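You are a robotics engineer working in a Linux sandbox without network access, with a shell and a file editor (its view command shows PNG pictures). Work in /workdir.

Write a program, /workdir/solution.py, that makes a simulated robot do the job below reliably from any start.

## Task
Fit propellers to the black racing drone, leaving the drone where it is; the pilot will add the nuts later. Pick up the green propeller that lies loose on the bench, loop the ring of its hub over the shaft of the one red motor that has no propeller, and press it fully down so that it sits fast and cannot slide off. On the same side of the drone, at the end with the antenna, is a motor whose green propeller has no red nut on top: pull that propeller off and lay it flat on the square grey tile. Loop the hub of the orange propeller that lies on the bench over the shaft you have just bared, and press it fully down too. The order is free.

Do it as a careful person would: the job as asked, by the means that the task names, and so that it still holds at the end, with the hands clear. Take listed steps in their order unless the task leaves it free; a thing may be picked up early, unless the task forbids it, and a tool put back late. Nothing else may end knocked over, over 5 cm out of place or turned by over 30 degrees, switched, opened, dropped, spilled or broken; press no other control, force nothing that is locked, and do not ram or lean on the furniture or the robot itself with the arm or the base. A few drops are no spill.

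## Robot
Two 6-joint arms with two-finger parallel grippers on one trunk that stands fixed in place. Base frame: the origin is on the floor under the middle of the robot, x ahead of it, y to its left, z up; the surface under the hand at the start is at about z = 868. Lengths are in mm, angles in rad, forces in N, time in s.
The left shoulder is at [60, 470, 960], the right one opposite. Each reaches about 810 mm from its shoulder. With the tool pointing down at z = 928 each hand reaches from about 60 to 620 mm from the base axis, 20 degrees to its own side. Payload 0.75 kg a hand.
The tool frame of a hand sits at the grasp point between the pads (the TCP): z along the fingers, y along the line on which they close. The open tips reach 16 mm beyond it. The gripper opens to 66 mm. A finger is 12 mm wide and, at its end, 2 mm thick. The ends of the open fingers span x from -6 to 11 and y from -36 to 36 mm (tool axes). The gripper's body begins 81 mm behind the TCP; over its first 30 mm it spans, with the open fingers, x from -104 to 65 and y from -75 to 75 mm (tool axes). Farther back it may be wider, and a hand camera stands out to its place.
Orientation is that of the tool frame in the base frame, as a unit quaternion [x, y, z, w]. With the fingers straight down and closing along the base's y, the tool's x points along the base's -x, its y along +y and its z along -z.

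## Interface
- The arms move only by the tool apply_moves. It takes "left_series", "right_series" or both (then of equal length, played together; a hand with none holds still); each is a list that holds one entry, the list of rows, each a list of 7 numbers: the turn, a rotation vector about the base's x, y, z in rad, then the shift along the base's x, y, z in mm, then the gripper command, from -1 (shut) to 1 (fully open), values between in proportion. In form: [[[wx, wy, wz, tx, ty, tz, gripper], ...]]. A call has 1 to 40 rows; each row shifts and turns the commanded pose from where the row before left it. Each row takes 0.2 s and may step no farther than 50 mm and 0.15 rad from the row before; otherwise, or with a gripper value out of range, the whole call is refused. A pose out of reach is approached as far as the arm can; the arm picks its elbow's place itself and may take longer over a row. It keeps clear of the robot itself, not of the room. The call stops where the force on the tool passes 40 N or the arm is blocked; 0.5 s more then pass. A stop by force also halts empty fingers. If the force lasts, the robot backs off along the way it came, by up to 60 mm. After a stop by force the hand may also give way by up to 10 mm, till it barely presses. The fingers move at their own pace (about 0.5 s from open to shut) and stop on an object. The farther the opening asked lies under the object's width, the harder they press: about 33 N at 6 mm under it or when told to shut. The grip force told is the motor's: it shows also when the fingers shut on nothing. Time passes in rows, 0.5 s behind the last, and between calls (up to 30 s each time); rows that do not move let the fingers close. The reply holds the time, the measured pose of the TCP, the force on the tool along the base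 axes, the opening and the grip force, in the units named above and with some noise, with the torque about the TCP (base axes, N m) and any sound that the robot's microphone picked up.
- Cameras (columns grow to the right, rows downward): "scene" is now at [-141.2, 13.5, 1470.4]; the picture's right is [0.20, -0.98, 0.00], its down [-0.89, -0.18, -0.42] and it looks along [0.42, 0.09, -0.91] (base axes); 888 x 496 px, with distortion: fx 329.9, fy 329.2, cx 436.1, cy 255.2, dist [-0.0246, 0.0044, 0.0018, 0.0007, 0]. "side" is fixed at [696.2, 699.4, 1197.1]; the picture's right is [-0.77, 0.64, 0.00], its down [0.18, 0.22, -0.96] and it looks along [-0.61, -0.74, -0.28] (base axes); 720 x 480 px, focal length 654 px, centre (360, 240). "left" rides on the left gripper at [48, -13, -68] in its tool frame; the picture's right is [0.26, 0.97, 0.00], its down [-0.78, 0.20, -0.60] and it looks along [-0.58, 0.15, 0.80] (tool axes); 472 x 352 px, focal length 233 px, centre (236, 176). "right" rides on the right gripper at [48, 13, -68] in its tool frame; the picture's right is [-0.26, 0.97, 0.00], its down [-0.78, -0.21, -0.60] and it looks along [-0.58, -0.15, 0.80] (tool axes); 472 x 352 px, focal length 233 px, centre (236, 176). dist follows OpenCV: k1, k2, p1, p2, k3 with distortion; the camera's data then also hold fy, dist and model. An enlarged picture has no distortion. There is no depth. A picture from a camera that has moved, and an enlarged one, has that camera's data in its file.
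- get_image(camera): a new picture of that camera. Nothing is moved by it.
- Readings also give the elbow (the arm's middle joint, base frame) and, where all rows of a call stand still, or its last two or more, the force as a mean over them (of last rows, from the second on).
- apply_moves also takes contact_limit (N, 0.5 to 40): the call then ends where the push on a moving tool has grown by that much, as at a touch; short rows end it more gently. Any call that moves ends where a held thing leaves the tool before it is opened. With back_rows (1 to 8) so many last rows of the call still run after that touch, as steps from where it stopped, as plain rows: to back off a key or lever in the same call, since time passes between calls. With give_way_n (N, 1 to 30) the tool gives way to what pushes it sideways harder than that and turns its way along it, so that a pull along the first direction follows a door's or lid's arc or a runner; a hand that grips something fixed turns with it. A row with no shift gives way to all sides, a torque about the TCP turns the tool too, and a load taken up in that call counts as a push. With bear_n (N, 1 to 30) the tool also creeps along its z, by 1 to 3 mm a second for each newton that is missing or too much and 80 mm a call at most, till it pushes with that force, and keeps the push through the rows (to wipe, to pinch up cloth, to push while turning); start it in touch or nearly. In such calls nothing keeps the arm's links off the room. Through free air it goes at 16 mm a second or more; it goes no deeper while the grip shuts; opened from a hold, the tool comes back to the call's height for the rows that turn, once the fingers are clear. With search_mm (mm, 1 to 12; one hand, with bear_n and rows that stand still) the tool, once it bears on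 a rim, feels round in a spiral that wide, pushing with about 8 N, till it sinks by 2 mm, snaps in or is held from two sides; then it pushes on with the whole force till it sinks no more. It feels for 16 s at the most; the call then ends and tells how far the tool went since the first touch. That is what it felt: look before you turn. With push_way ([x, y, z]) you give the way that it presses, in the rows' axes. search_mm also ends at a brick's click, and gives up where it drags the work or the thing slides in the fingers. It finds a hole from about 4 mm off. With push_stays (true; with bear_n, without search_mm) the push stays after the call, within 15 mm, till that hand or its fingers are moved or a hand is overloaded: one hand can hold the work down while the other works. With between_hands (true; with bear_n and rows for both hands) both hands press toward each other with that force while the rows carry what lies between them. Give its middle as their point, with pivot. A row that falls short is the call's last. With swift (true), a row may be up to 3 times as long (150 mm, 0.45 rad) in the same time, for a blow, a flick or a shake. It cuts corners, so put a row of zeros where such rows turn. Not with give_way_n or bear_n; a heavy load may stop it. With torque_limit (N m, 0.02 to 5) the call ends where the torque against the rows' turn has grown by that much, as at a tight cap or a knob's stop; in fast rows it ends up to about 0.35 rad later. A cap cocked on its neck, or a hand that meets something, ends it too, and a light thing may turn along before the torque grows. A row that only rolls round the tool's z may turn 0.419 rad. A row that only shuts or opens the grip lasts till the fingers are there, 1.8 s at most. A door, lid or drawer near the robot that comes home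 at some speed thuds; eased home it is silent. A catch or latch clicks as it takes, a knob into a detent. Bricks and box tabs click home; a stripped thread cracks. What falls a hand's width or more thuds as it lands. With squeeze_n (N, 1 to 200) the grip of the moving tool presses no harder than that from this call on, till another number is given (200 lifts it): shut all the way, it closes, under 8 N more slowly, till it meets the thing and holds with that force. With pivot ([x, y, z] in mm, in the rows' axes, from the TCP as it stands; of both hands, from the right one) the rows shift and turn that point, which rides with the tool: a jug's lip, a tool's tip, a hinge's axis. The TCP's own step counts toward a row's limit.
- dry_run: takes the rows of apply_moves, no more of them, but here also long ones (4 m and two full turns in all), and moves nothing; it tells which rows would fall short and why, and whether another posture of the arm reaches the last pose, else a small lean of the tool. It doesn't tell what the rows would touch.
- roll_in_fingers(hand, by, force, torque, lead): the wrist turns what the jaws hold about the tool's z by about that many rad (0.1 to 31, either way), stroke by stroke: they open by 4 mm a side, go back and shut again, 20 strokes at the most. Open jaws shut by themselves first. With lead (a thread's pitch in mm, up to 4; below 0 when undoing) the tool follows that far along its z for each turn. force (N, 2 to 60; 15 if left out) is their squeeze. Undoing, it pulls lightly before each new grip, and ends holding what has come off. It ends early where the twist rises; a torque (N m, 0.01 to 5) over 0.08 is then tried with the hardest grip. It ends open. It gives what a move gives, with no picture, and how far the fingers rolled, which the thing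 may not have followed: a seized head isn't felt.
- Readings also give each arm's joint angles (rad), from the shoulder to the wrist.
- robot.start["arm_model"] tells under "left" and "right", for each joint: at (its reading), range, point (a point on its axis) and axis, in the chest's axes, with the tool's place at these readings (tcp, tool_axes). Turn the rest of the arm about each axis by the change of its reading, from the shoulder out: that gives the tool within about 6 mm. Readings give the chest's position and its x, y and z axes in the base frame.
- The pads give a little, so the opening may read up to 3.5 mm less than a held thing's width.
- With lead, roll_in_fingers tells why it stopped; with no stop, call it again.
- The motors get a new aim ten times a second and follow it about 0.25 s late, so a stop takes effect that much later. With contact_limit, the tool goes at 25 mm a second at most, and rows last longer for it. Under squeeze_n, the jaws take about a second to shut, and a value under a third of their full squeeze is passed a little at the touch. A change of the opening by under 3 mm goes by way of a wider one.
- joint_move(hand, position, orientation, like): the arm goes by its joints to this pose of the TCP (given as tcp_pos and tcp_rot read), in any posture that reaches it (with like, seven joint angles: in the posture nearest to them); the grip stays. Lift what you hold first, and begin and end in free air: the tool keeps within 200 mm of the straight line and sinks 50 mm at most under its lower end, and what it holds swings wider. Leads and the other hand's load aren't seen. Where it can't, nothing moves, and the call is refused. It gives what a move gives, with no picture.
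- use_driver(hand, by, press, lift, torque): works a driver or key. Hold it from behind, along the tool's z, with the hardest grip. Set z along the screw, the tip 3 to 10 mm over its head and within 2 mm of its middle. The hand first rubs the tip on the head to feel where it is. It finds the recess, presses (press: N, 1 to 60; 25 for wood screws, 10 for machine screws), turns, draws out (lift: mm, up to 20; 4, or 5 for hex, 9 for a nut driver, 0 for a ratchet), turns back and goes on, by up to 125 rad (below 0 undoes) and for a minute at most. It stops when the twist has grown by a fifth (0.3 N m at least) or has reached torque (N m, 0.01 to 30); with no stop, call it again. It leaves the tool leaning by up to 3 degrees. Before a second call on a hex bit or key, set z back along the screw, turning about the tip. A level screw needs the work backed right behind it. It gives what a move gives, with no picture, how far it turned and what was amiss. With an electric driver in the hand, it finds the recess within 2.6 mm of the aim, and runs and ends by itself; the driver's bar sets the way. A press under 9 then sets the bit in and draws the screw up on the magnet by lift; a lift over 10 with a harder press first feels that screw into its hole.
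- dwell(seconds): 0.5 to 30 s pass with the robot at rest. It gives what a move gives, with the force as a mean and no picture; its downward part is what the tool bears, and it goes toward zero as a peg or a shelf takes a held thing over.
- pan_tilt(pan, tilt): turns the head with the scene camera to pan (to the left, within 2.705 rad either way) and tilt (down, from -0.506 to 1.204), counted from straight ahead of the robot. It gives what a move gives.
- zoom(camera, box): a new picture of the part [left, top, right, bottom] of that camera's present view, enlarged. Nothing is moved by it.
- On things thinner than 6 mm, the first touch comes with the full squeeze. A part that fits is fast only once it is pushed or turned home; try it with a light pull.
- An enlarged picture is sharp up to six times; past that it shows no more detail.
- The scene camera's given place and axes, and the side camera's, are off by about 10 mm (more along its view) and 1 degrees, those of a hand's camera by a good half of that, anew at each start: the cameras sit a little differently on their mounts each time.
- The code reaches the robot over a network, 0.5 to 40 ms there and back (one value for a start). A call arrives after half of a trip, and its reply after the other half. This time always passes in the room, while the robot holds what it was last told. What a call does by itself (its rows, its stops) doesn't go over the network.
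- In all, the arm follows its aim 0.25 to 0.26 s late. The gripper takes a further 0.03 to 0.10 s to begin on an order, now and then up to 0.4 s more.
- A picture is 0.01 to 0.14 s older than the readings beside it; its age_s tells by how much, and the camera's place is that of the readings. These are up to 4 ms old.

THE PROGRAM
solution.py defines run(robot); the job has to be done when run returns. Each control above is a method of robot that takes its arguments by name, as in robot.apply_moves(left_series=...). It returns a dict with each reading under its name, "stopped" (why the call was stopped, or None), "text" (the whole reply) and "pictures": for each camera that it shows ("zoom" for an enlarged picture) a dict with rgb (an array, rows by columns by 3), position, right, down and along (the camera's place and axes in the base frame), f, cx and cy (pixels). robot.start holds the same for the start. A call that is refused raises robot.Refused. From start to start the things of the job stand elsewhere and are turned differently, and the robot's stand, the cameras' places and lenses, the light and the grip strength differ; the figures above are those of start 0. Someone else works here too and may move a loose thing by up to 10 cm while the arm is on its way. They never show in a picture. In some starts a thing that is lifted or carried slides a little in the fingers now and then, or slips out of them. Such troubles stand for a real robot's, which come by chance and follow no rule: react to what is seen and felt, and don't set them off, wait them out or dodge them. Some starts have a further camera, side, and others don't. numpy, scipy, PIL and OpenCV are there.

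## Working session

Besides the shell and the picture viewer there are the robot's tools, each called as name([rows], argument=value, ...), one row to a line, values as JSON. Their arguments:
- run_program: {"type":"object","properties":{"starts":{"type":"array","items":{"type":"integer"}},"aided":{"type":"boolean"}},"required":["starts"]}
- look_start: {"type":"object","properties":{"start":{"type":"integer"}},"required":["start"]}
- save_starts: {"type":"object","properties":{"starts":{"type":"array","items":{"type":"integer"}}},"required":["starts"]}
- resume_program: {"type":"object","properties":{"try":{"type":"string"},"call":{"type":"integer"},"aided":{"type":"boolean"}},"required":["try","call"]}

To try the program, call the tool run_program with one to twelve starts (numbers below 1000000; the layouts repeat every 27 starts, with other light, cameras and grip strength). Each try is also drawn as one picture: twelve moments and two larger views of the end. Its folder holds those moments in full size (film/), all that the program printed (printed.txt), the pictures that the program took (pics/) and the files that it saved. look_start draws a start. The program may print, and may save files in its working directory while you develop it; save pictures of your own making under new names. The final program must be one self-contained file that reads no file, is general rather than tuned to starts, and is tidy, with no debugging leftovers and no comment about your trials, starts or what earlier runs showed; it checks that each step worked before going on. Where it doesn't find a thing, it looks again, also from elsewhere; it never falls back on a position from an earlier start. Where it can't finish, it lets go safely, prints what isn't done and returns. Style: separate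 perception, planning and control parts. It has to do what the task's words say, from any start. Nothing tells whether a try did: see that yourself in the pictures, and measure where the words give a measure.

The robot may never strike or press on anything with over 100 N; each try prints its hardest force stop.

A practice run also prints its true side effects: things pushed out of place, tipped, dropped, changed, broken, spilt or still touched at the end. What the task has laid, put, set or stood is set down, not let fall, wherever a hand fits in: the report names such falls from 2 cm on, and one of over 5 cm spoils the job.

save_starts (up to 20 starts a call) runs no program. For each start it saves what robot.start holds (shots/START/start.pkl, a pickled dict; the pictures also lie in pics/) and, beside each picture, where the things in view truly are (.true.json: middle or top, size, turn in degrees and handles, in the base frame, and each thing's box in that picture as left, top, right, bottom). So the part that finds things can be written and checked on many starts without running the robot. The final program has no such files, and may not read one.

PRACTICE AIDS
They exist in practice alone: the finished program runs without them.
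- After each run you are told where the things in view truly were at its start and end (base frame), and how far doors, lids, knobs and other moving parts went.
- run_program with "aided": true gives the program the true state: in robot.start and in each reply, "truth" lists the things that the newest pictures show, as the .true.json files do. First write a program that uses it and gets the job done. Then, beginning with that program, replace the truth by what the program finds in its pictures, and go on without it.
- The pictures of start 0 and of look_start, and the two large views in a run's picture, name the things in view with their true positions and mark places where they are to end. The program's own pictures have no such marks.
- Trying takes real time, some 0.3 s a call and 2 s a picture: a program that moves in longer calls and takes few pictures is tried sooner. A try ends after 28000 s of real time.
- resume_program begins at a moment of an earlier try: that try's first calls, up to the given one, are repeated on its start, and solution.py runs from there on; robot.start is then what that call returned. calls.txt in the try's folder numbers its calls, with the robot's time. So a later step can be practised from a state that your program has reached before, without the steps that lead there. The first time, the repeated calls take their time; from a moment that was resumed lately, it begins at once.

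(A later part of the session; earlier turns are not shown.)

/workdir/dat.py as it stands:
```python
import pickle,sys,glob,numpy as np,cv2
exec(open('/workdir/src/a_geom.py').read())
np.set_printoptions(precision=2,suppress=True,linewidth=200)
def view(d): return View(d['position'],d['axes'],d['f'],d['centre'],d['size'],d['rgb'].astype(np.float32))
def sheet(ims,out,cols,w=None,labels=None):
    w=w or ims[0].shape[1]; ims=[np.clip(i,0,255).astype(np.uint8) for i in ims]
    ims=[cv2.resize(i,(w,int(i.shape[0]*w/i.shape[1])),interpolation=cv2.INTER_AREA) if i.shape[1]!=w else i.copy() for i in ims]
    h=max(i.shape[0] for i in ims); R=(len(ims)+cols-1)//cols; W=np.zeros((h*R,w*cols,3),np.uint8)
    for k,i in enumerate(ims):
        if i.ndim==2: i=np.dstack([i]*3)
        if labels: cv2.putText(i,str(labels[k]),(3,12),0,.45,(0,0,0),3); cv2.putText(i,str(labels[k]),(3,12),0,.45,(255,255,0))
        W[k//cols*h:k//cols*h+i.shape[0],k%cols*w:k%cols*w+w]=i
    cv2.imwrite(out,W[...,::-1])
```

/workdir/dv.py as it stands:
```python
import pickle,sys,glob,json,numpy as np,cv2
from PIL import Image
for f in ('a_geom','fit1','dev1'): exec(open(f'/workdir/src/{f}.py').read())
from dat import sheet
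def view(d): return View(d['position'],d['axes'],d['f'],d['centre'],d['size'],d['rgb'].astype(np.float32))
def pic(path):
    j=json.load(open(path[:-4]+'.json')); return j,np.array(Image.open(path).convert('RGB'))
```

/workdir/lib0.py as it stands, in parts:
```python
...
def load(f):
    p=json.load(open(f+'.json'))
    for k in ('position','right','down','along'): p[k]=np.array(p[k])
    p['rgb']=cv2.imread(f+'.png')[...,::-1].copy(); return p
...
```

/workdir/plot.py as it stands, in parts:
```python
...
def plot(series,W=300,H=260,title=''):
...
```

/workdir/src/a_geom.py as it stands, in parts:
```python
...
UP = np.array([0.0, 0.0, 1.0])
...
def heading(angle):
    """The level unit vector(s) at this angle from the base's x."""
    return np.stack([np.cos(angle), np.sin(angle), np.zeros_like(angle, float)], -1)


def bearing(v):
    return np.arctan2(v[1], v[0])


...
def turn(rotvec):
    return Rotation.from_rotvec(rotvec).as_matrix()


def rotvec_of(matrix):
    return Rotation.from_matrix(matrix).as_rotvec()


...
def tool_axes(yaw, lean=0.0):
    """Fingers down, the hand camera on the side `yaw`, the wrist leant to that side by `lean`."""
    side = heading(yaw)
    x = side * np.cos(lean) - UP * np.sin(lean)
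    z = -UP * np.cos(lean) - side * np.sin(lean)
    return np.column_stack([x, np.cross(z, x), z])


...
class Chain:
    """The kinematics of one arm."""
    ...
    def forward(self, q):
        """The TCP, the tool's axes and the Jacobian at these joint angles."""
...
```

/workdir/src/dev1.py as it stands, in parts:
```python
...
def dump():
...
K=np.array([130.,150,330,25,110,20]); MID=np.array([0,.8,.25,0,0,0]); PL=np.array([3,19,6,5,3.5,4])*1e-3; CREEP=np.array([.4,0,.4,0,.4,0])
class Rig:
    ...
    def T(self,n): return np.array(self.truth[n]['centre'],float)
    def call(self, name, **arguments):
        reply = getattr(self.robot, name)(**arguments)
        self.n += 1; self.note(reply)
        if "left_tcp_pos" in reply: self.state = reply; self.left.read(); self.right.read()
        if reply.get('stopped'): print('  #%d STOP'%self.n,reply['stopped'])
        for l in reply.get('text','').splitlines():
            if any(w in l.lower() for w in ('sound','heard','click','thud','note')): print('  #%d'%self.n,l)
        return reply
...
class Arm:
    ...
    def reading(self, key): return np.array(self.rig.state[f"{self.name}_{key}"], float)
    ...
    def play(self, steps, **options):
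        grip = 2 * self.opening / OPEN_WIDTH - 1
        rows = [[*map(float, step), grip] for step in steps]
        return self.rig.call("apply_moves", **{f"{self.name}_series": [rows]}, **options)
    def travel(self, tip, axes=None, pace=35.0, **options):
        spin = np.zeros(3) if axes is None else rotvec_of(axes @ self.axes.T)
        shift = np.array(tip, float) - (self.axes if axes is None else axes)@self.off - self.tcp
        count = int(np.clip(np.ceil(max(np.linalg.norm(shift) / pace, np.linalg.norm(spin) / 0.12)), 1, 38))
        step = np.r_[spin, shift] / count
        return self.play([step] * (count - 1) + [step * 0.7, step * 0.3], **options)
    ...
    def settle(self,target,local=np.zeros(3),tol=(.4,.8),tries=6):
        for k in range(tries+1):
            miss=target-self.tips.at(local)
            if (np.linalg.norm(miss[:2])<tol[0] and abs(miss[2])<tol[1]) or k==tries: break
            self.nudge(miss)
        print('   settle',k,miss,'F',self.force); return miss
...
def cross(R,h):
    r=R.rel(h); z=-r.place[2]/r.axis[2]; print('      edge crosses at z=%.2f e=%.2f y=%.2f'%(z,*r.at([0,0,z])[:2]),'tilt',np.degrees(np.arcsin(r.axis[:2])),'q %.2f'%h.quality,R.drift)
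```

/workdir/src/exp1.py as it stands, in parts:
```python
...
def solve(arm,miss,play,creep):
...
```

View /workdir/v/a.png

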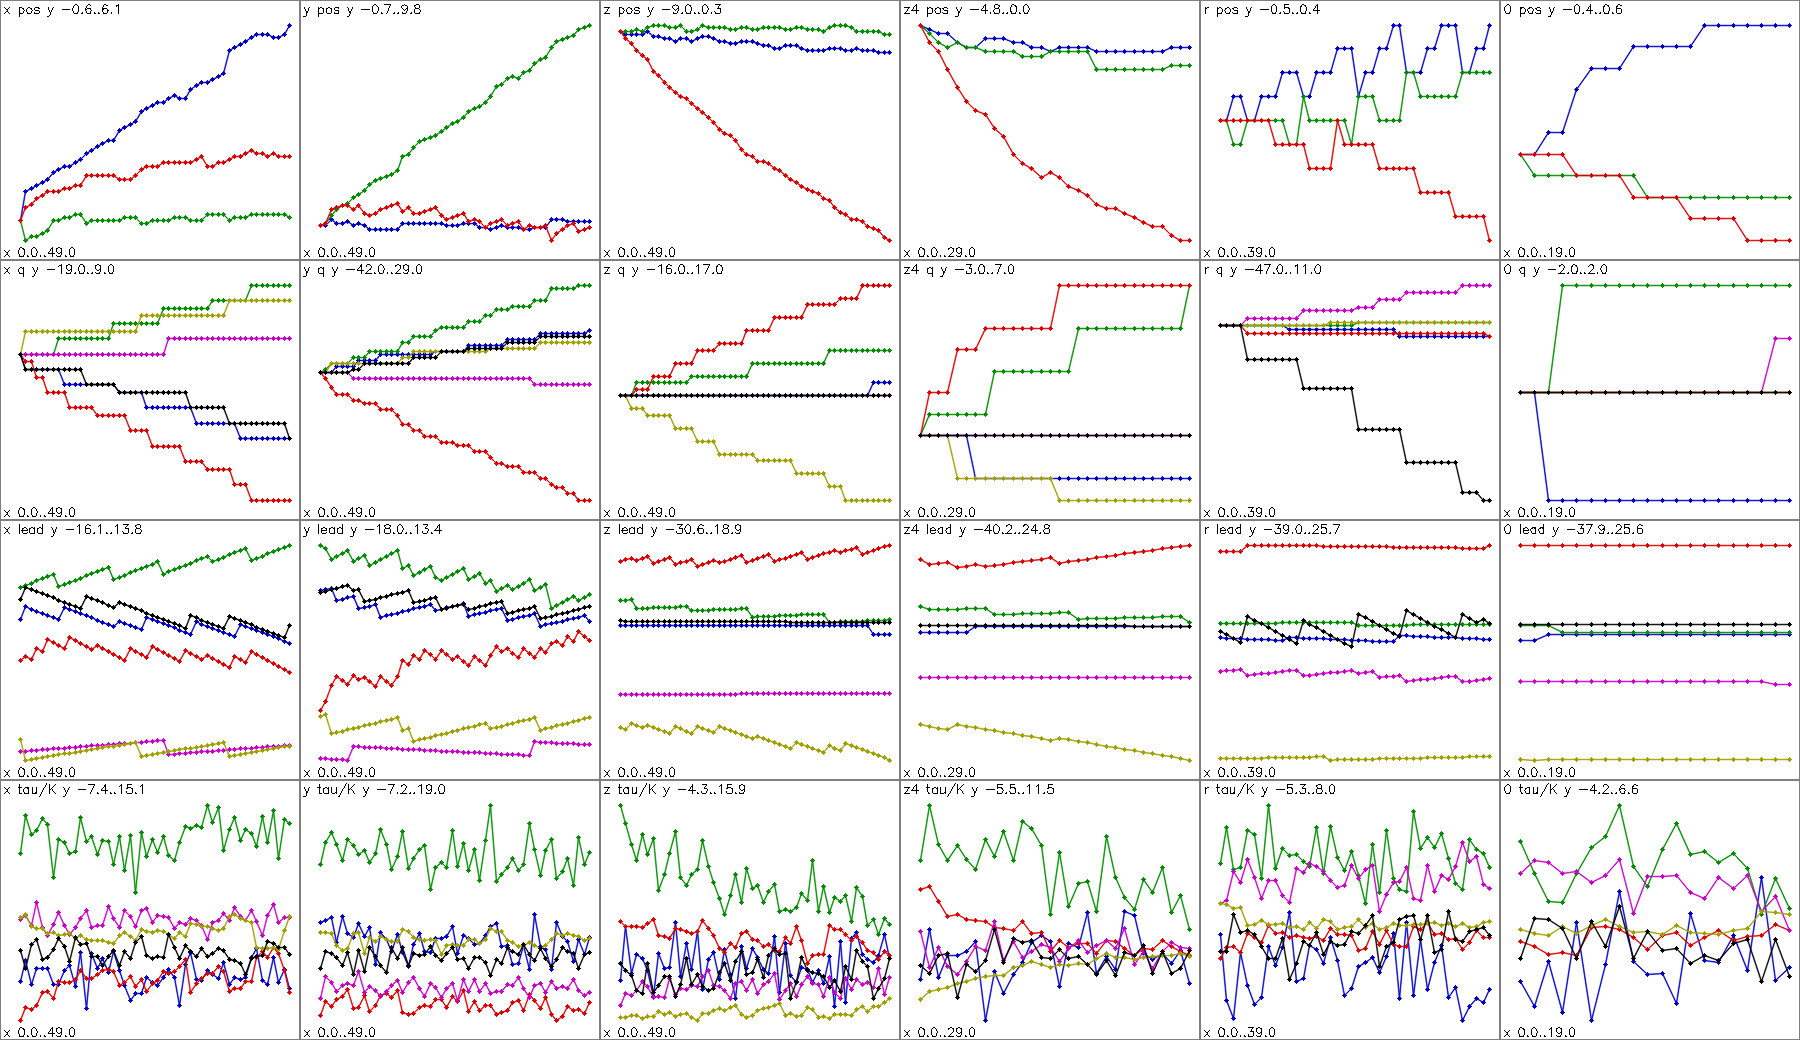

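```bash
cd /workdir && grep -n "def by" -A12 lib0.py | head -30; grep -n "def go" -A14 lib0.py | head -20; cat > src/exp5.py <<'EOF'
LEAN=np.radians(-30)
def job(rig):
    L,R=rig.left,rig.right; log=[]; cmd=np.zeros(3)
    def rec(t): log.append(dict(t=t,time=rig.state['time_s'],cmd=cmd.copy(),pos=R.tcp.copy(),R=R.axes.copy(),q=R.joints,F=R.force,T=R.reading('wrist_torque')))
    def by(d,t,n=1):
        nonlocal cmd
        d=np.array(d,float); R.play([np.r_[0,0,0,d]]*n); cmd=cmd+d*n; rec(t)
    def wait(t,ss):
        for s in ss: rig.call('dwell',seconds=s); rec(t)
    L.travel([330,300,1120])
    m=rig.T('front left motor')+[0,0,6.7]; az=bearing(m-R.chain.shoulder); yaw=az-np.radians(30)
    R.travel([*R.tips.place[:2],1090]); R.travel([300,-150,1070],tool_axes(np.radians(290))); R.travel([300,-100,1050],tool_axes(yaw,LEAN))
    R.travel(m+[0,0,70],tool_axes(yaw,LEAN)); rec('start')
    wait('w0',[.5,.5,1,1,2,3,4,6,8,10])
    rad=np.round(heading(az),1); tan=np.round(heading(az+np.pi/2),1)
    for n,d in (('rad+',rad),('tan+',tan),('dn',-2*UP),('rad-',-3*rad),('tan-',-3*tan),('dn6',-6*UP),('up10',10*UP)):
        by(d,n); wait(n,[.5,.5,1,1.5,2.5,4,6])
    by([.03,0,0],'tiny',40); wait('tiny',[4,4]); by([-.07,0,0],'tiny2',40); wait('tiny2',[4,4])
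    pickle.dump((R.chain.__dict__,log),open('log.pkl','wb'))
EOF
cat src/a_geom.py src/fit1.py src/dev1.py src/exp5.py > solution.py
```

```text
53:    def by(s,d,**k): return s.go(s.cp+np.array(d,float),**k)
54-    def grip(s,w,n=2,**k):
55-        s.g=float(np.clip(w/33-1,-1,1)); return s.play([[0,0,0,0,0,0,s.g]]*n,**k)
56-    def show(s,t=''):
57-        r=s.b.last
58-        print(f"[{s.b.n}] {t} t={r['time_s']} {s.h} pos",s.pos,'cmd-pos',s.cp-s.pos,'rot err',np.degrees(Rot.from_matrix(s.cR@s.R.T).as_rotvec()),'F',s.F,'T',s.T,'w',s.width,r[s.h+'_finger_force'],r['stopped'])
59-class Bot:
60-    def __init__(s,robot):
61-        s.r=robot; s.last=robot.start; s.n=0; s.truth={}; s.note(robot.start)
62-        s.L=Arm(s,'left'); s.Rt=Arm(s,'right')
63-    def note(s,r):
64-        t=r.get('truth') or []
65-        if isinstance(t,dict): t=t.get('things',[])
51:    def go(s,p,R=None,step=40.,rs=.12,n=None,**k):
52-        return s.play(s.rows(p,s.cR if R is None else R,step,rs,n),**k)
53-    def by(s,d,**k): return s.go(s.cp+np.array(d,float),**k)
54-    def grip(s,w,n=2,**k):
55-        s.g=float(np.clip(w/33-1,-1,1)); return s.play([[0,0,0,0,0,0,s.g]]*n,**k)
56-    def show(s,t=''):
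57-        r=s.b.last
58-        print(f"[{s.b.n}] {t} t={r['time_s']} {s.h} pos",s.pos,'cmd-pos',s.cp-s.pos,'rot err',np.degrees(Rot.from_matrix(s.cR@s.R.T).as_rotvec()),'F',s.F,'T',s.T,'w',s.width,r[s.h+'_finger_force'],r['stopped'])
59-class Bot:
60-    def __init__(s,robot):
61-        s.r=robot; s.last=robot.start; s.n=0; s.truth={}; s.note(robot.start)
62-        s.L=Arm(s,'left'); s.Rt=Arm(s,'right')
63-    def note(s,r):
64-        t=r.get('truth') or []
65-        if isinstance(t,dict): t=t.get('things',[])
```

run_program(starts=[0,1], aided=true)

```text
start 0: the program ran to its end; ended at 234 s after 77 calls; force stops 0; side effects: none; picture: runs/018_start0/film.png
truly, at the start (base frame, mm): front left motor middle [183.0, 89.0, 889.0], turned to -0.0 degrees (shut 0.0, open 360.0); rear left propeller middle [310.0, -25.0, 901.0], turned -90.0 degrees; fireproof tile middle [299.0, 375.0, 871.0], turned -90.0 degrees; rear left motor middle [298.0, -30.0, 889.0], turned to -0.0 degrees (shut 0.0, open 360.0); drone antenna middle [404.0, 41.0, 940.0], turned -135.0 degrees; racing drone middle [321.0, 99.0, 887.0], turned -135.0 degrees; drone battery socket middle [396.0, 11.0, 889.0], turned to -0.0 degrees (shut 0.0, open 25.0); front right propeller nut middle [357.0, 244.0, 905.0], turned -85.0 degrees; front right propeller middle [350.0, 255.0, 899.0], turned -85.0 degrees; rear right propeller nut middle [448.0, 112.0, 908.0], turned -90.0 degrees; front right motor middle [345.0, 239.0, 890.0], turned to -0.0 degrees (shut 0.0, open 360.0); rear right propeller middle [447.0, 98.0, 901.0], turned -90.0 degrees; front left propeller middle [305.0, -172.0, 873.0], turned -30.0 degrees; rear right motor middle [448.0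, 112.0, 889.0], turned to -0.0 degrees (shut 0.0, open 360.0); anticlockwise spare propeller middle [339.0, -285.0, 873.0], turned -90.0 degrees; plywood strip middle [452.0, -133.0, 877.0], turned -117.0 degrees
truly, at the end (base frame, mm): front left motor middle [183.0, 89.0, 889.0], turned to -0.0 degrees (shut 0.0, open 360.0); rear left propeller middle [310.0, -25.0, 901.0], turned -90.0 degrees; fireproof tile middle [299.0, 375.0, 871.0], turned -90.0 degrees; rear left motor middle [298.0, -30.0, 889.0], turned to -0.0 degrees (shut 0.0, open 360.0); racing drone middle [321.0, 99.0, 887.0], turned -135.0 degrees; front right propeller nut middle [357.0, 244.0, 905.0], turned -85.0 degrees; drone antenna middle [404.0, 41.0, 940.0], turned -135.0 degrees; front right propeller middle [350.0, 255.0, 899.0], turned -85.0 degrees; drone battery socket middle [396.0, 11.0, 889.0], turned to -0.0 degrees (shut 0.0, open 25.0); front right motor middle [345.0, 239.0, 890.0], turned to -0.0 degrees (shut 0.0, open 360.0); rear right propeller nut middle [448.0, 112.0, 908.0], turned -90.0 degrees; rear right propeller middle [447.0, 98.0, 901.0], turned -90.0 degrees; rear right motor middle [448.0, 112.0, 889.0], turned to -0.0 degrees (shut 0.0, open 360.0); front left propeller middle [305.0, -172.0, 873.0], turned -30.0 degrees; pencil middle [420.0, 460.0, 872.0], turned -30.0 degrees; sanding sponge middle [528.0, 216.0, 881.0]
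truly, parts that move: front left motor turns from 0 (shut) to 360 (open) degrees: -0 at the start, -0 to -0 on the way, -0 at the end; rear left motor turns from 0 (shut) to 360 (open) degrees: -0 at the start, -0 to -0 on the way, -0 at the end; drone battery socket turns from 0 (shut) to 25 (open) degrees: -0 at the start, -0 to -0 on the way, -0 at the end; front right motor turns from 0 (shut) to 360 (open) degrees: -0 at the start, -0 to -0 on the way, -0 at the end; rear right motor turns from 0 (shut) to 360 (open) degrees: -0 at the start, -0 to -0 on the way, -0 at the end

start 1: the program ran to its end; ended at 231 s after 77 calls; force stops 0; side effects: none; picture: runs/018_start1/film.png
truly, at the start (base frame, mm): front left motor middle [233.0, 139.0, 889.0], turned to -0.0 degrees (shut 0.0, open 360.0); rear left propeller middle [360.0, 25.0, 901.0], turned -90.0 degrees; fireproof tile middle [349.0, 425.0, 871.0], turned -90.0 degrees; rear left motor middle [348.0, 20.0, 889.0], turned to -0.0 degrees (shut 0.0, open 360.0); racing drone middle [371.0, 149.0, 887.0], turned -135.0 degrees; drone antenna middle [454.0, 91.0, 940.0], turned -135.0 degrees; front right propeller nut middle [407.0, 294.0, 905.0], turned -85.0 degrees; front left propeller middle [355.0, -122.0, 873.0], turned -30.0 degrees; front right propeller middle [400.0, 305.0, 899.0], turned -85.0 degrees; front right motor middle [395.0, 289.0, 890.0], turned to -0.0 degrees (shut 0.0, open 360.0); rear right propeller nut middle [498.0, 162.0, 908.0], turned -90.0 degrees; rear right propeller middle [497.0, 148.0, 901.0], turned -90.0 degrees; drone battery socket middle [446.0, 61.0, 889.0], turned to -0.0 degrees (shut 0.0, open 25.0); rear right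 motor middle [498.0, 162.0, 889.0], turned to -0.0 degrees (shut 0.0, open 360.0); anticlockwise spare propeller middle [389.0, -235.0, 873.0], turned -90.0 degrees; plywood strip middle [502.0, -83.0, 877.0], turned -117.0 degrees
truly, at the end (base frame, mm): front left motor middle [233.0, 139.0, 889.0], turned to -0.0 degrees (shut 0.0, open 360.0); rear left propeller middle [360.0, 25.0, 901.0], turned -90.0 degrees; fireproof tile middle [349.0, 425.0, 871.0], turned -90.0 degrees; rear left motor middle [348.0, 20.0, 889.0], turned to -0.0 degrees (shut 0.0, open 360.0); racing drone middle [371.0, 149.0, 887.0], turned -135.0 degrees; drone antenna middle [454.0, 91.0, 940.0], turned -135.0 degrees; front right propeller nut middle [407.0, 294.0, 905.0], turned -85.0 degrees; drone battery socket middle [446.0, 61.0, 889.0], turned to -0.0 degrees (shut 0.0, open 25.0); front right propeller middle [400.0, 305.0, 899.0], turned -85.0 degrees; front right motor middle [395.0, 289.0, 890.0], turned to -0.0 degrees (shut 0.0, open 360.0); rear right propeller nut middle [498.0, 162.0, 908.0], turned -90.0 degrees; rear right propeller middle [497.0, 148.0, 901.0], turned -90.0 degrees; rear right motor middle [498.0, 162.0, 889.0], turned to -0.0 degrees (shut 0.0, open 360.0); front left propeller middle [355.0, -122.0, 873.0], turned -30.0 degrees; tape wad middle [535.0, 202.0, 871.0], turned -90.0 degrees; sanding sponge middle [578.0, 266.0, 881.0]
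truly, parts that move: front left motor turns from 0 (shut) to 360 (open) degrees: -0 at the start, -0 to -0 on the way, -0 at the end; rear left motor turns from 0 (shut) to 360 (open) degrees: -0 at the start, -0 to -0 on the way, -0 at the end; front right motor turns from 0 (shut) to 360 (open) degrees: -0 at the start, -0 to -0 on the way, -0 at the end; drone battery socket turns from 0 (shut) to 25 (open) degrees: -0 at the start, -0 to -0 on the way, -0 at the end; rear right motor turns from 0 (shut) to 360 (open) degrees: -0 at the start, -0 to -0 on the way, -0 at the end
```

```bash
ls /workdir/runs | tail -3
```

```text
017_start0
018_start0
018_start1
```

```bash
cd /workdir && cat > t7.py <<'EOF'
from dv import *
for r in sys.argv[1:]:
    cd,log=pickle.load(open(r+'/log.pkl','rb')); ch=Chain.__new__(Chain); ch.__dict__.update(cd)
    az=bearing(log[0]['pos']-ch.shoulder); B=turn(UP*az); last=None
    print(r,np.linalg.pinv(ch.forward(log[0]['q'])[2])[:,:3]@B*1e3)
    for i,e in enumerate(log):
        if e['t']!=last: ref=log[max(i-1,0)]; print('\n',e['t'],(e['cmd']-ref['cmd'])@B,end=': '); last=e['t']
        print('%.1f(%.1f %.1f %.1f)'%(e['time']-ref['time'],*(e['pos']-ref['pos'])@B),end=' ')
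        if i+1==len(log) or log[i+1]['t']!=last: print('F',e['F']@B,'dq',(e['q']-ref['q'])*1e3,end='')
    print()
EOF
python3 t7.py runs/018_start0 runs/018_start1
```

```text
runs/018_start0 [[-0.24  2.11  0.  ]
 [ 3.54  0.4  -0.62]
 [-5.65 -0.63 -2.39]
 [ 0.64 -0.87  0.76]
 [ 1.87  1.    2.79]
 [-1.22  2.21 -1.36]]

 start [0. 0. 0.]: 0.0(0.0 0.0 0.0) F [-17.75  -3.1   -4.2 ] dq [0. 0. 0. 0. 0. 0.]
 w0 [0. 0. 0.]: 1.0(1.1 0.2 -0.1) 2.1(1.2 0.4 0.0) 3.6(1.4 0.4 0.1) 5.2(1.4 0.4 0.0) 7.7(1.6 0.6 0.0) 11.2(1.8 0.7 -0.1) 15.8(2.0 1.1 -0.4) 22.3(2.2 1.3 -0.9) 30.8(2.2 1.2 -1.7) 41.4(2.3 1.4 -2.4) F [-3.66 -2.01 -0.2 ] dq [  2.  12. -13.  -2.   6.   0.]
 rad+ [1.02 0.01 0.  ]: 0.7(0.0 0.0 0.0) 1.8(0.1 0.0 0.2) 2.8(0.3 0.1 0.3) 4.4(0.3 -0.0 0.5) 6.4(0.9 -0.1 0.4) 9.4(1.2 -0.0 0.6) 14.0(1.4 0.0 0.6) 20.5(1.6 0.2 0.5) F [-4.88 -0.13  0.2 ] dq [ 0.  4. -8.  0.  3.  2.]
 tan+ [-0.01  1.02  0.  ]: 0.7(0.0 0.0 -0.1) 1.8(0.1 0.1 -0.1) 2.8(0.1 0.2 -0.1) 4.4(0.2 0.2 -0.2) 6.4(0.2 0.4 -0.3) 9.4(0.3 0.6 -0.5) 14.0(0.0 0.7 -0.7) 20.5(0.1 0.9 -1.1) F [-3.27 -0.5   0.5 ] dq [ 2.  3. -2.  0.  0.  0.]
 dn [ 0.  0. -2.]: 0.8(0.0 0.0 -0.1) 1.8(-0.1 -0.1 -0.4) 2.8(-0.2 -0.1 -0.6) 4.4(-0.2 -0.0 -0.9) 6.4(-0.2 0.2 -1.3) 9.5(-0.4 0.2 -1.7) 14.0(-0.4 0.3 -2.1) 20.5(-0.4 0.4 -2.5) F [-0.77 -0.68  0.2 ] dq [ 2.  2.  4. -1. -2.  2.]
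 rad- [-3.06 -0.04  0.  ]: 0.8(-1.3 0.0 -3.3) 1.8(-1.4 -0.0 -3.6) 2.9(-1.6 0.1 -3.7) 4.4(-2.0 0.1 -3.8) 6.4(-2.1 0.2 -3.9) 9.5(-2.2 0.1 -4.1) 14.0(-2.3 0.2 -4.2) 20.6(-2.4 0.2 -4.1) F [ 2.77 -0.02 -0.1 ] dq [ 0. -2. 15. -2. -7.  3.]
 tan- [ 0.04 -3.06  0.  ]: 0.7(0.3 -0.8 -0.1) 1.7(0.2 -0.9 -0.1) 2.8(0.1 -1.0 -0.1) 4.3(0.1 -1.1 -0.2) 6.4(0.1 -1.2 -0.2) 9.4(0.0 -1.5 -0.3) 13.9(-0.0 -1.8 -0.2) 20.5(0.0 -2.0 -0.1) F [ 2.18 -0.15  0.  ] dq [-4. -2.  2.  0. -1.  0.]
 dn6 [ 0.  0. -6.]: 0.7(0.0 0.7 -3.1) 1.7(-0.0 0.6 -3.3) 2.8(-0.1 0.5 -3.5) 4.3(-0.2 -0.1 -3.7) 6.4(-0.3 -0.3 -3.9) 9.4(-0.5 -0.5 -4.2) 13.9(-0.7 -0.7 -4.6) 20.5(-0.7 -0.9 -4.7) F [ 0.36 -0.74  1.5 ] dq [ -2.   0.  17.  -2. -20.   2.]
 up10 [ 0.  0. 10.]: 0.7(-0.5 -0.6 4.3) 1.8(-0.1 -0.5 5.0) 2.8(0.0 -0.5 5.3) 4.3(-0.0 -0.4 5.9) 6.4(0.4 -0.5 6.4) 9.4(0.4 -0.2 7.1) 14.0(0.6 -0.3 7.7) 20.5(0.9 -0.3 8.3) F [ 1.05  0.33 -0.5 ] dq [  0.  -1. -24.   5.  28.  -7.]
 tiny [ 0.25 -1.17  0.  ]: 8.5(-0.0 0.1 0.5) 13.1(-0.1 0.2 0.9) 17.6(-0.1 0.2 1.1) F [ 0.94  0.41 -0.5 ] dq [ 0. -2.  0.  0.  0.  0.]
 tiny2 [-0.59  2.74  0.  ]: 8.6(-0.4 2.6 0.1) 13.1(-0.5 3.0 0.1) 17.6(-0.6 3.2 0.1) F [ 1.84 -0.93 -0.9 ] dq [ 7. -2.  0.  0.  2.  2.]
runs/018_start1 [[-0.18  1.87 -0.  ]
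 [ 4.99  0.48 -0.03]
 [-8.87 -0.86 -3.29]
 [ 0.67 -0.75  0.51]
 [ 3.6   0.97  3.13]
 [-1.6   1.81 -1.21]]

 start [0. 0. 0.]: 0.0(0.0 0.0 0.0) F [-29.01  -3.95  -6.3 ] dq [0. 0. 0. 0. 0. 0.]
 w0 [0. 0. 0.]: 1.0(0.4 0.1 0.2) 2.0(0.6 0.2 0.3) 3.5(0.8 0.2 0.5) 5.0(0.9 0.4 0.4) 7.5(1.0 0.5 0.3) 11.0(1.4 0.6 0.1) 15.5(1.6 0.7 -0.4) 22.1(1.7 0.8 -1.2) 30.6(2.0 1.4 -4.0) 41.1(1.6 1.3 -5.9) F [2.84 1.   1.6 ] dq [  3.   9.   3.  -3. -10.   5.]
 rad+ [ 1.04 -0.02  0.  ]: 0.7(0.0 0.0 0.0) 1.7(0.1 0.0 0.3) 2.7(0.2 -0.0 0.5) 4.2(0.4 0.2 0.8) 6.2(0.6 0.2 1.1) 9.3(0.9 0.0 1.8) 13.8(1.1 0.1 2.0) 20.3(1.2 0.0 1.9) F [-5.44 -0.59 -1.2 ] dq [ 0.  2. -8.  0.  3.  0.]
 tan+ [0.02 1.04 0.  ]: 0.7(0.0 0.0 0.0) 1.7(0.1 0.0 0.1) 2.7(0.1 0.1 0.1) 4.2(0.1 0.1 0.1) 6.2(0.2 0.2 0.1) 9.2(0.1 0.2 0.1) 13.7(0.1 0.2 0.0) 20.3(0.4 0.4 0.0) F [-4.67 -0.37 -1.  ] dq [ 0.  1. -4.  0.  2.  0.]
 dn [ 0.  0. -2.]: 0.7(0.3 0.1 0.0) 1.7(0.2 0.2 -0.2) 2.7(0.2 0.2 -0.5) 4.2(-0.1 0.1 -1.1) 6.2(-0.2 0.1 -1.4) 9.2(-0.4 0.3 -1.7) 13.7(-0.4 0.3 -2.2) 20.2(-0.2 0.1 -2.5) F [-1.22  0.28  1.2 ] dq [ 0.  2.  4.  0. -4.  0.]
 rad- [-3.13  0.06  0.  ]: 0.8(-2.3 -0.0 -7.4) 1.8(-2.5 0.0 -7.7) 2.8(-2.6 0.0 -7.8) 4.3(-2.7 0.1 -7.9) 6.3(-2.9 0.0 -8.1) 9.3(-3.0 -0.0 -8.1) 13.8(-3.1 0.1 -7.8) 20.3(-3.2 0.4 -7.2) F [7.4  1.03 1.  ] dq [  2.  -5.  29.  -2. -12.   6.]
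 tan- [-0.06 -3.13  0.  ]: 0.8(0.0 -1.1 0.0) 1.8(0.0 -1.2 0.1) 2.8(0.1 -1.3 0.3) 4.3(0.2 -1.4 0.5) 6.3(0.1 -1.6 1.1) 9.3(0.2 -1.8 1.4) 13.8(0.5 -1.8 1.8) 20.3(0.6 -2.0 2.2) F [2.17 0.4  0.6 ] dq [-4. -2. -1.  0. -1.  0.]
 dn6 [ 0.  0. -6.]: 0.7(0.7 0.3 -2.5) 1.7(0.6 0.3 -2.8) 2.8(0.7 0.2 -3.3) 4.3(0.5 0.0 -3.6) 6.3(-0.0 0.1 -3.7) 9.3(-0.2 -0.1 -4.1) 13.8(-0.2 -0.2 -4.4) 20.3(-0.3 -0.3 -4.5) F [3.74 0.01 0.3 ] dq [ -1.  -2.  19.  -2. -18.   3.]
 up10 [ 0.  0. 10.]: 0.7(-0.8 -0.6 4.4) 1.7(-0.8 -0.6 5.1) 2.7(-0.6 -0.7 5.5) 4.3(-0.4 -0.6 5.8) 6.3(-0.1 -0.7 6.7) 9.3(0.2 -0.7 7.4) 13.8(0.2 -0.8 7.8) 20.3(0.5 -0.7 8.4) F [-0.02 -0.32 -1.2 ] dq [  0.  -1. -26.   4.  25.  -5.]
 tiny [ 0.32 -1.16  0.  ]: 8.5(0.0 -0.1 0.4) 13.0(0.0 -0.1 0.5) 17.5(-0.2 0.2 0.5) F [ 0.22 -0.04 -0.3 ] dq [ 0.  0. -2.  0.  0. -2.]
 tiny2 [-0.75  2.7   0.  ]: 8.5(-0.5 2.5 -0.1) 13.1(-0.9 2.8 -0.5) 17.6(-1.2 3.1 -0.5) F [ 2.39  0.36 -0.9 ] dq [ 5. -2.  3.  0.  3.  4.]
```

```bash
cd /workdir && cat > src/exp5.py <<'EOF'
LEAN=np.radians(-30)
def job(rig):
    L,R=rig.left,rig.right; log=[]; cmd=np.zeros(3)
    def rec(t): log.append(dict(t=t,time=rig.state['time_s'],cmd=cmd.copy(),pos=R.tcp.copy(),R=R.axes.copy(),q=R.joints,F=R.force,T=R.reading('wrist_torque')))
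    def path(P,t):
        nonlocal cmd
        P=np.round(np.array(P,float)@B.T,1); d=np.diff(np.vstack([np.zeros(3),P]),axis=0); R.play(np.c_[0*d,d]); cmd=cmd+P[-1]; rec(t)
    L.travel([330,300,1120])
    m=rig.T('front left motor')+[0,0,6.7]; az=bearing(m-R.chain.shoulder); yaw=az-np.radians(30); B=turn(UP*az)
    R.travel([*R.tips.place[:2],1090]); R.travel([300,-150,1070],tool_axes(np.radians(290))); R.travel([300,-100,1050],tool_axes(yaw,LEAN))
    R.travel(m+[0,0,90],tool_axes(yaw,LEAN)); rec('start')
    R.settle(m+[0,0,85]); rec('start')
    for i in range(24): path([[0,.3,-1]],'glide')
    for i in range(16): path([[.2,0,-1]],'glide2')
    def dither(d,t,A=np.array([0,2.6,3.2])):
        d=np.array(d,float); path([d+A*k for k in (1,-1,1,-.9,.8,-.7,.6,-.5,.4,-.3,.2,0) for _ in range(1)],t)
    for d in ([0,0,0],[0,0,0],[0,0,0],[0,.4,0],[0,.4,0],[0,-.4,0],[0,-.4,0],[.4,0,0],[.4,0,0],[-.4,0,0],[-.4,0,0],[0,0,-1],[0,0,-1],[0,0,-1],[0,0,-1],[0,0,3],[0,0,0]): dither(d,'dither')
    pickle.dump((R.chain.__dict__,log),open('log.pkl','wb'))
EOF
cat src/a_geom.py src/fit1.py src/dev1.py src/exp5.py > solution.py; cat > t7.py <<'EOF'
from dv import *
for r in sys.argv[1:]:
    cd,log=pickle.load(open(r+'/log.pkl','rb')); ch=Chain.__new__(Chain); ch.__dict__.update(cd)
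    az=bearing(log[0]['pos']-ch.shoulder); B=turn(UP*az); last=None
    for i,e in enumerate(log[1:],1):
        if e['t']!=last: print('\n',e['t'],end=': '); last=e['t']
        ref=log[i-1]
        if e['t'].startswith('dither'): print('\n   ',(e['cmd']-ref['cmd'])@B,end='')
        print('(%.1f %.1f %.1f)'%(*(e['pos']-ref['pos'])@B,),end=' ')
    print()
EOF
```

```text
(no output)
```

run_program(starts=[0,1], aided=true)

```text
start 0: the program ran to its end; ended at 97 s after 64 calls; force stops 0; side effects: none; picture: runs/019_start0/film.png
truly, at the start (base frame, mm): front left motor middle [183.0, 89.0, 889.0], turned to -0.0 degrees (shut 0.0, open 360.0); rear left propeller middle [310.0, -25.0, 901.0], turned -90.0 degrees; fireproof tile middle [299.0, 375.0, 871.0], turned -90.0 degrees; rear left motor middle [298.0, -30.0, 889.0], turned to -0.0 degrees (shut 0.0, open 360.0); drone antenna middle [404.0, 41.0, 940.0], turned -135.0 degrees; racing drone middle [321.0, 99.0, 887.0], turned -135.0 degrees; drone battery socket middle [396.0, 11.0, 889.0], turned to -0.0 degrees (shut 0.0, open 25.0); front right propeller nut middle [357.0, 244.0, 905.0], turned -85.0 degrees; front right propeller middle [350.0, 255.0, 899.0], turned -85.0 degrees; rear right propeller nut middle [448.0, 112.0, 908.0], turned -90.0 degrees; front right motor middle [345.0, 239.0, 890.0], turned to -0.0 degrees (shut 0.0, open 360.0); rear right propeller middle [447.0, 98.0, 901.0], turned -90.0 degrees; front left propeller middle [305.0, -172.0, 873.0], turned -30.0 degrees; rear right motor middle [448.0, 112.0, 889.0], turned to -0.0 degrees (shut 0.0, open 360.0); anticlockwise spare propeller middle [339.0, -285.0, 873.0], turned -90.0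 degrees; plywood strip middle [452.0, -133.0, 877.0], turned -117.0 degrees
truly, at the end (base frame, mm): front left motor middle [183.0, 89.0, 889.0], turned to -0.0 degrees (shut 0.0, open 360.0); rear left propeller middle [310.0, -25.0, 901.0], turned -90.0 degrees; fireproof tile middle [299.0, 375.0, 871.0], turned -90.0 degrees; rear left motor middle [298.0, -30.0, 889.0], turned to -0.0 degrees (shut 0.0, open 360.0); racing drone middle [321.0, 99.0, 887.0], turned -135.0 degrees; front right motor middle [345.0, 239.0, 890.0], turned to -0.0 degrees (shut 0.0, open 360.0); front right propeller nut middle [357.0, 244.0, 905.0], turned -85.0 degrees; front right propeller middle [350.0, 255.0, 899.0], turned -85.0 degrees; drone battery socket middle [396.0, 11.0, 889.0], turned to -0.0 degrees (shut 0.0, open 25.0); drone antenna middle [404.0, 41.0, 940.0], turned -135.0 degrees; rear right propeller nut middle [448.0, 112.0, 908.0], turned -90.0 degrees; rear right propeller middle [447.0, 98.0, 901.0], turned -90.0 degrees; rear right motor middle [448.0, 112.0, 889.0], turned to -0.0 degrees (shut 0.0, open 360.0); front left propeller middle [305.0, -172.0, 873.0], turned -30.0 degrees; pencil middle [420.0, 460.0, 872.0], turned -30.0 degrees; tape wad middle [485.0, 152.0, 871.0], turned -90.0 degrees
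truly, parts that move: front left motor turns from 0 (shut) to 360 (open) degrees: -0 at the start, -0 to -0 on the way, -0 at the end; rear left motor turns from 0 (shut) to 360 (open) degrees: -0 at the start, -0 to -0 on the way, -0 at the end; drone battery socket turns from 0 (shut) to 25 (open) degrees: -0 at the start, -0 to -0 on the way, -0 at the end; front right motor turns from 0 (shut) to 360 (open) degrees: -0 at the start, -0 to -0 on the way, -0 at the end; rear right motor turns from 0 (shut) to 360 (open) degrees: -0 at the start, -0 to -0 on the way, -0 at the end
   settle 2 [ 0.08 -0.12  0.47] F [ -0.3 -13.5  -3.2]

start 1: the program ran to its end; ended at 102 s after 68 calls; force stops 0; side effects: none; picture: runs/019_start1/film.png
truly, at the start (base frame, mm): front left motor middle [233.0, 139.0, 889.0], turned to -0.0 degrees (shut 0.0, open 360.0); rear left propeller middle [360.0, 25.0, 901.0], turned -90.0 degrees; fireproof tile middle [349.0, 425.0, 871.0], turned -90.0 degrees; rear left motor middle [348.0, 20.0, 889.0], turned to -0.0 degrees (shut 0.0, open 360.0); racing drone middle [371.0, 149.0, 887.0], turned -135.0 degrees; drone antenna middle [454.0, 91.0, 940.0], turned -135.0 degrees; front right propeller nut middle [407.0, 294.0, 905.0], turned -85.0 degrees; front left propeller middle [355.0, -122.0, 873.0], turned -30.0 degrees; front right propeller middle [400.0, 305.0, 899.0], turned -85.0 degrees; front right motor middle [395.0, 289.0, 890.0], turned to -0.0 degrees (shut 0.0, open 360.0); rear right propeller nut middle [498.0, 162.0, 908.0], turned -90.0 degrees; rear right propeller middle [497.0, 148.0, 901.0], turned -90.0 degrees; drone battery socket middle [446.0, 61.0, 889.0], turned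 to -0.0 degrees (shut 0.0, open 25.0); rear right motor middle [498.0, 162.0, 889.0], turned to -0.0 degrees (shut 0.0, open 360.0); anticlockwise spare propeller middle [389.0, -235.0, 873.0], turned -90.0 degrees; plywood strip middle [502.0, -83.0, 877.0], turned -117.0 degrees
truly, at the end (base frame, mm): front left motor middle [233.0, 139.0, 889.0], turned to -0.0 degrees (shut 0.0, open 360.0); rear left propeller middle [360.0, 25.0, 901.0], turned -90.0 degrees; fireproof tile middle [349.0, 425.0, 871.0], turned -90.0 degrees; rear left motor middle [348.0, 20.0, 889.0], turned to -0.0 degrees (shut 0.0, open 360.0); racing drone middle [371.0, 149.0, 887.0], turned -135.0 degrees; front right motor middle [395.0, 289.0, 890.0], turned to -0.0 degrees (shut 0.0, open 360.0); front right propeller nut middle [407.0, 294.0, 905.0], turned -85.0 degrees; drone battery socket middle [446.0, 61.0, 889.0], turned to -0.0 degrees (shut 0.0, open 25.0); drone antenna middle [454.0, 91.0, 940.0], turned -135.0 degrees; front right propeller middle [400.0, 305.0, 899.0], turned -85.0 degrees; rear right propeller nut middle [498.0, 162.0, 908.0], turned -90.0 degrees; rear right propeller middle [497.0, 148.0, 901.0], turned -90.0 degrees; rear right motor middle [498.0, 162.0, 889.0], turned to -0.0 degrees (shut 0.0, open 360.0); front left propeller middle [355.0, -122.0, 873.0], turned -30.0 degrees; tape wad middle [535.0, 202.0, 871.0], turned -90.0 degrees; sanding sponge middle [578.0, 266.0, 881.0]
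truly, parts that move: front left motor turns from 0 (shut) to 360 (open) degrees: -0 at the start, -0 to -0 on the way, -0 at the end; rear left motor turns from 0 (shut) to 360 (open) degrees: -0 at the start, -0 to -0 on the way, -0 at the end; front right motor turns from 0 (shut) to 360 (open) degrees: -0 at the start, -0 to -0 on the way, -0 at the end; drone battery socket turns from 0 (shut) to 25 (open) degrees: -0 at the start, -0 to -0 on the way, -0 at the end; rear right motor turns from 0 (shut) to 360 (open) degrees: -0 at the start, -0 to -0 on the way, -0 at the end
   settle 6 [ 0.61 -0.57 -0.84] F [ 1.2 13.6  6.5]
```

```bash
cd /workdir; python3 t7.py runs/019_start0 runs/019_start1
```

```text
 start: (5.6 1.7 -14.0) 
 glide: (0.0 0.3 0.0) (0.2 0.2 0.2) (0.1 0.4 0.0) (-0.0 0.1 -0.1) (0.3 0.6 0.0) (0.5 0.6 -0.1) (-0.0 0.2 -0.3) (0.4 0.4 -0.5) (-0.4 0.2 -1.1) (0.3 0.4 -0.2) (0.4 0.6 -1.2) (-0.5 -0.0 -2.5) (0.2 0.5 -0.5) (-0.6 0.2 -2.0) (0.0 0.4 -0.6) (0.7 0.1 -0.1) (-0.7 0.1 -1.8) (0.3 0.3 -0.7) (0.4 0.5 -1.0) (-0.3 1.2 -1.1) (-0.1 0.1 -0.3) (0.3 0.1 -1.3) (-0.0 0.1 -0.3) (0.3 0.1 -1.4) 
 glide2: (0.2 0.1 -0.9) (-0.3 0.3 -2.6) (-0.1 0.1 -0.4) (0.8 0.3 -0.9) (0.0 0.0 -1.2) (0.1 0.0 -0.9) (0.5 0.1 -1.1) (0.5 0.1 -1.2) (-0.3 0.3 -0.8) (0.3 -0.3 -1.3) (-0.4 0.2 -1.4) (0.2 -0.1 -0.2) (0.3 0.1 -0.4) (0.2 0.2 -1.3) (0.5 0.1 -0.5) (0.5 0.1 -1.4) 
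 dither: 
    [0. 0. 0.](-0.7 0.9 -2.9) 
    [0. 0. 0.](-0.4 -0.4 -0.7) 
    [0. 0. 0.](0.1 -0.1 -0.3) 
    [0.01 0.41 0.  ](-0.5 0.3 -1.6) 
    [0.01 0.41 0.  ](-0.2 0.5 -0.4) 
    [-0.01 -0.41  0.  ](0.6 0.1 0.8) 
    [-0.01 -0.41  0.  ](0.1 -0.4 -0.3) 
    [ 0.41 -0.01  0.  ](0.4 -0.3 0.3) 
    [ 0.41 -0.01  0.  ](0.4 -0.2 0.4) 
    [-0.41  0.01  0.  ](-0.1 -0.0 -0.5) 
    [-0.41  0.01  0.  ](0.1 0.1 -0.4) 
    [ 0.  0. -1.](-0.5 -0.2 -1.4) 
    [ 0.  0. -1.](-0.2 0.8 -1.4) 
    [ 0.  0. -1.](0.2 -0.2 -0.3) 
    [ 0.  0. -1.](-0.2 -0.1 -1.1) 
    [0. 0. 3.](-0.1 -0.0 1.4) 
    [0. 0. 0.](0.3 -0.0 0.3) 

 start: (7.8 2.1 -9.9) 
 glide: (0.5 -0.1 -0.2) (0.0 -0.1 -0.3) (-0.3 0.1 -3.1) (-0.4 -0.0 -2.6) (0.0 -0.1 0.0) (-0.0 -0.2 -0.3) (-0.2 0.3 -2.0) (0.0 0.0 -0.1) (0.3 -0.0 0.0) (0.5 -0.1 -0.5) (-0.1 -0.0 -0.2) (0.3 0.1 -0.8) (-0.8 0.6 -3.9) (-0.0 0.1 -0.1) (0.0 1.0 -1.7) (0.1 0.1 0.0) (0.0 0.0 -0.2) (0.1 0.1 -0.7) (0.4 0.2 -1.1) (-0.5 0.8 -1.6) (0.0 0.2 -1.4) (0.1 0.2 -0.2) (0.1 0.1 -0.8) (-0.2 1.1 -1.5) 
 glide2: (0.0 0.0 -0.2) (0.5 0.2 0.1) (0.0 0.2 -0.2) (0.4 0.1 0.0) (0.2 -0.0 -0.1) (0.3 -0.0 -0.1) (0.4 0.1 -0.2) (0.2 0.1 -0.1) (0.3 0.1 -0.1) (0.0 0.0 -0.3) (-0.5 0.2 -3.1) (0.0 -0.1 -0.2) (0.8 0.0 0.2) (-0.3 0.1 -1.2) (0.2 0.1 -0.1) (0.3 -0.1 -0.1) 
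 dither: 
    [0. 0. 0.](0.3 0.2 -3.1) 
    [0. 0. 0.](-0.8 -0.3 -1.6) 
    [0. 0. 0.](-0.6 -0.2 -1.1) 
    [-0.01  0.41  0.  ](0.8 0.1 0.4) 
    [-0.01  0.41  0.  ](-0.3 0.2 -0.9) 
    [ 0.01 -0.41  0.  ](0.2 0.1 -0.1) 
    [ 0.01 -0.41  0.  ](0.2 -0.4 -0.1) 
    [0.41 0.01 0.  ](-0.1 -0.2 0.4) 
    [0.41 0.01 0.  ](0.8 0.0 0.6) 
    [-0.41 -0.01  0.  ](-0.4 -0.5 -0.6) 
    [-0.41 -0.01  0.  ](-0.1 0.5 -2.4) 
    [ 0.  0. -1.](-0.4 -0.1 -1.6) 
    [ 0.  0. -1.](-0.4 0.2 -2.5) 
    [ 0.  0. -1.](-0.1 -0.1 0.0) 
    [ 0.  0. -1.](0.2 -0.0 -0.8) 
    [0. 0. 3.](-0.5 0.1 0.9) 
    [0. 0. 0.](0.9 -0.1 2.1) 
```

```bash
cd /workdir && cat > t8.py <<'EOF'
from dv import *
for r in ('runs/018_start0','runs/018_start1'):
    cd,log=pickle.load(open(r+'/log.pkl','rb')); ch=Chain.__new__(Chain); ch.__dict__.update(cd)
    az=bearing(log[0]['pos']-ch.shoulder); B=turn(UP*az); A=[];Y=[];TAU=[];LE=[];DT=[]
    for i,e in enumerate(log):
        _,R,J=ch.forward(e['q']); Jw=J[:3]+np.cross(J[3:].T,-ch.hand_length*R[:,2]).T
        e['tau']=Jw.T@e['F']/1000+J[3:].T@e['T']; e['tau2']=J[:3].T@e['F']/1000+J[3:].T@e['T']
        d=np.r_[e['cmd']-(e['pos']-log[0]['pos']),-rotvec_of(e['R']@log[0]['R'].T)]; e['lead']=np.linalg.solve(J,d)
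        if i and np.all(e['cmd']==log[i-1]['cmd']):
            dt=e['time']-log[i-1]['time']; w=1/np.sqrt(dt)
            A.append(-B.T@J[:3]*e['tau']*dt*w); Y.append((e['pos']-log[i-1]['pos'])@B*w); TAU.append(e['tau']); LE.append((e['lead']+log[i-1]['lead'])/2); DT.append(dt)
    A=np.vstack(A);Y=np.concatenate(Y); x=np.linalg.lstsq(A,Y,rcond=None)[0]
    print('1/b mrad/s/Nm',x*1e3,'T',1/x/K,'res per sqrt(s)',(A@x-Y).reshape(-1,3).std(0),Y.reshape(-1,3).std(0))
    TAU=np.array(TAU);LE=np.array(LE);DT=np.array(DT)
    for j in range(6):
        p=np.polyfit(LE[:,j],-TAU[:,j],1); res=np.polyval(p,LE[:,j])+TAU[:,j]; print(j,'K %.0f'%p[0],'res mrad short %.2f long %.2f'%(res[DT<1.6].std()/K[j]*1e3,res[DT>2.9].std()/K[j]*1e3),'range',np.array([TAU[:,j].min(),TAU[:,j].max()])/-K[j]*1e3)
    from plot import plot
    t=np.array([e['time'] for e in log]); L=np.array([e['lead'] for e in log]); Tt=-np.array([e['tau'] for e in log])/K
    cv2.imwrite('v/a%s.png'%r[-1],np.vstack([np.hstack([plot([np.c_[t,(L[:,j]-np.median(L[:,j]-Tt[:,j]))*1e3],np.c_[t,Tt[:,j]*1e3]],600,260,str(j)) for j in js]) for js in ((0,1,2),(3,4,5))]))
cv2.imwrite('v/a.png',np.vstack([cv2.imread('v/a0.png'),cv2.imread('v/a1.png')]))
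EOF
python3 t8.py
```

```text
1/b mrad/s/Nm [   0.06    0.1     0.31   -1.76   -0.97 1934.32] T [121.19  66.61   9.68 -22.68  -9.33   0.03] res per sqrt(s) [0.14 0.1  0.1 ] [0.18 0.11 0.19]
0 K 55 res mrad short 1.53 long 1.98 range [ 5.56 -5.  ]
1 K 131 res mrad short 1.86 long 2.33 range [15.88 -9.35]
2 K 145 res mrad short 1.32 long 1.11 range [ 4.56 -5.26]
3 K 23 res mrad short 1.60 long 1.17 range [ 2.85 -5.69]
4 K 66 res mrad short 0.77 long 1.03 range [ 3.24 -3.37]
5 K -0 res mrad short 1.09 long 1.24 range [ 2.4  -2.96]
1/b mrad/s/Nm [   0.01    0.08    0.57   -2.09    0.39 9700.65] T [577.76  84.05   5.28 -19.16  23.58   0.01] res per sqrt(s) [0.1  0.08 0.12] [0.13 0.08 0.28]
0 K 60 res mrad short 2.20 long 2.13 range [ 5.27 -5.29]
1 K 158 res mrad short 2.76 long 2.54 range [ 18.32 -15.02]
2 K 119 res mrad short 1.80 long 1.37 range [ 4.18 -6.26]
3 K 28 res mrad short 1.58 long 1.47 range [ 4.03 -5.04]
4 K 15 res mrad short 2.17 long 1.13 range [ 2.79 -2.99]
5 K 0 res mrad short 1.09 long 1.02 range [ 2.3  -3.04]
```

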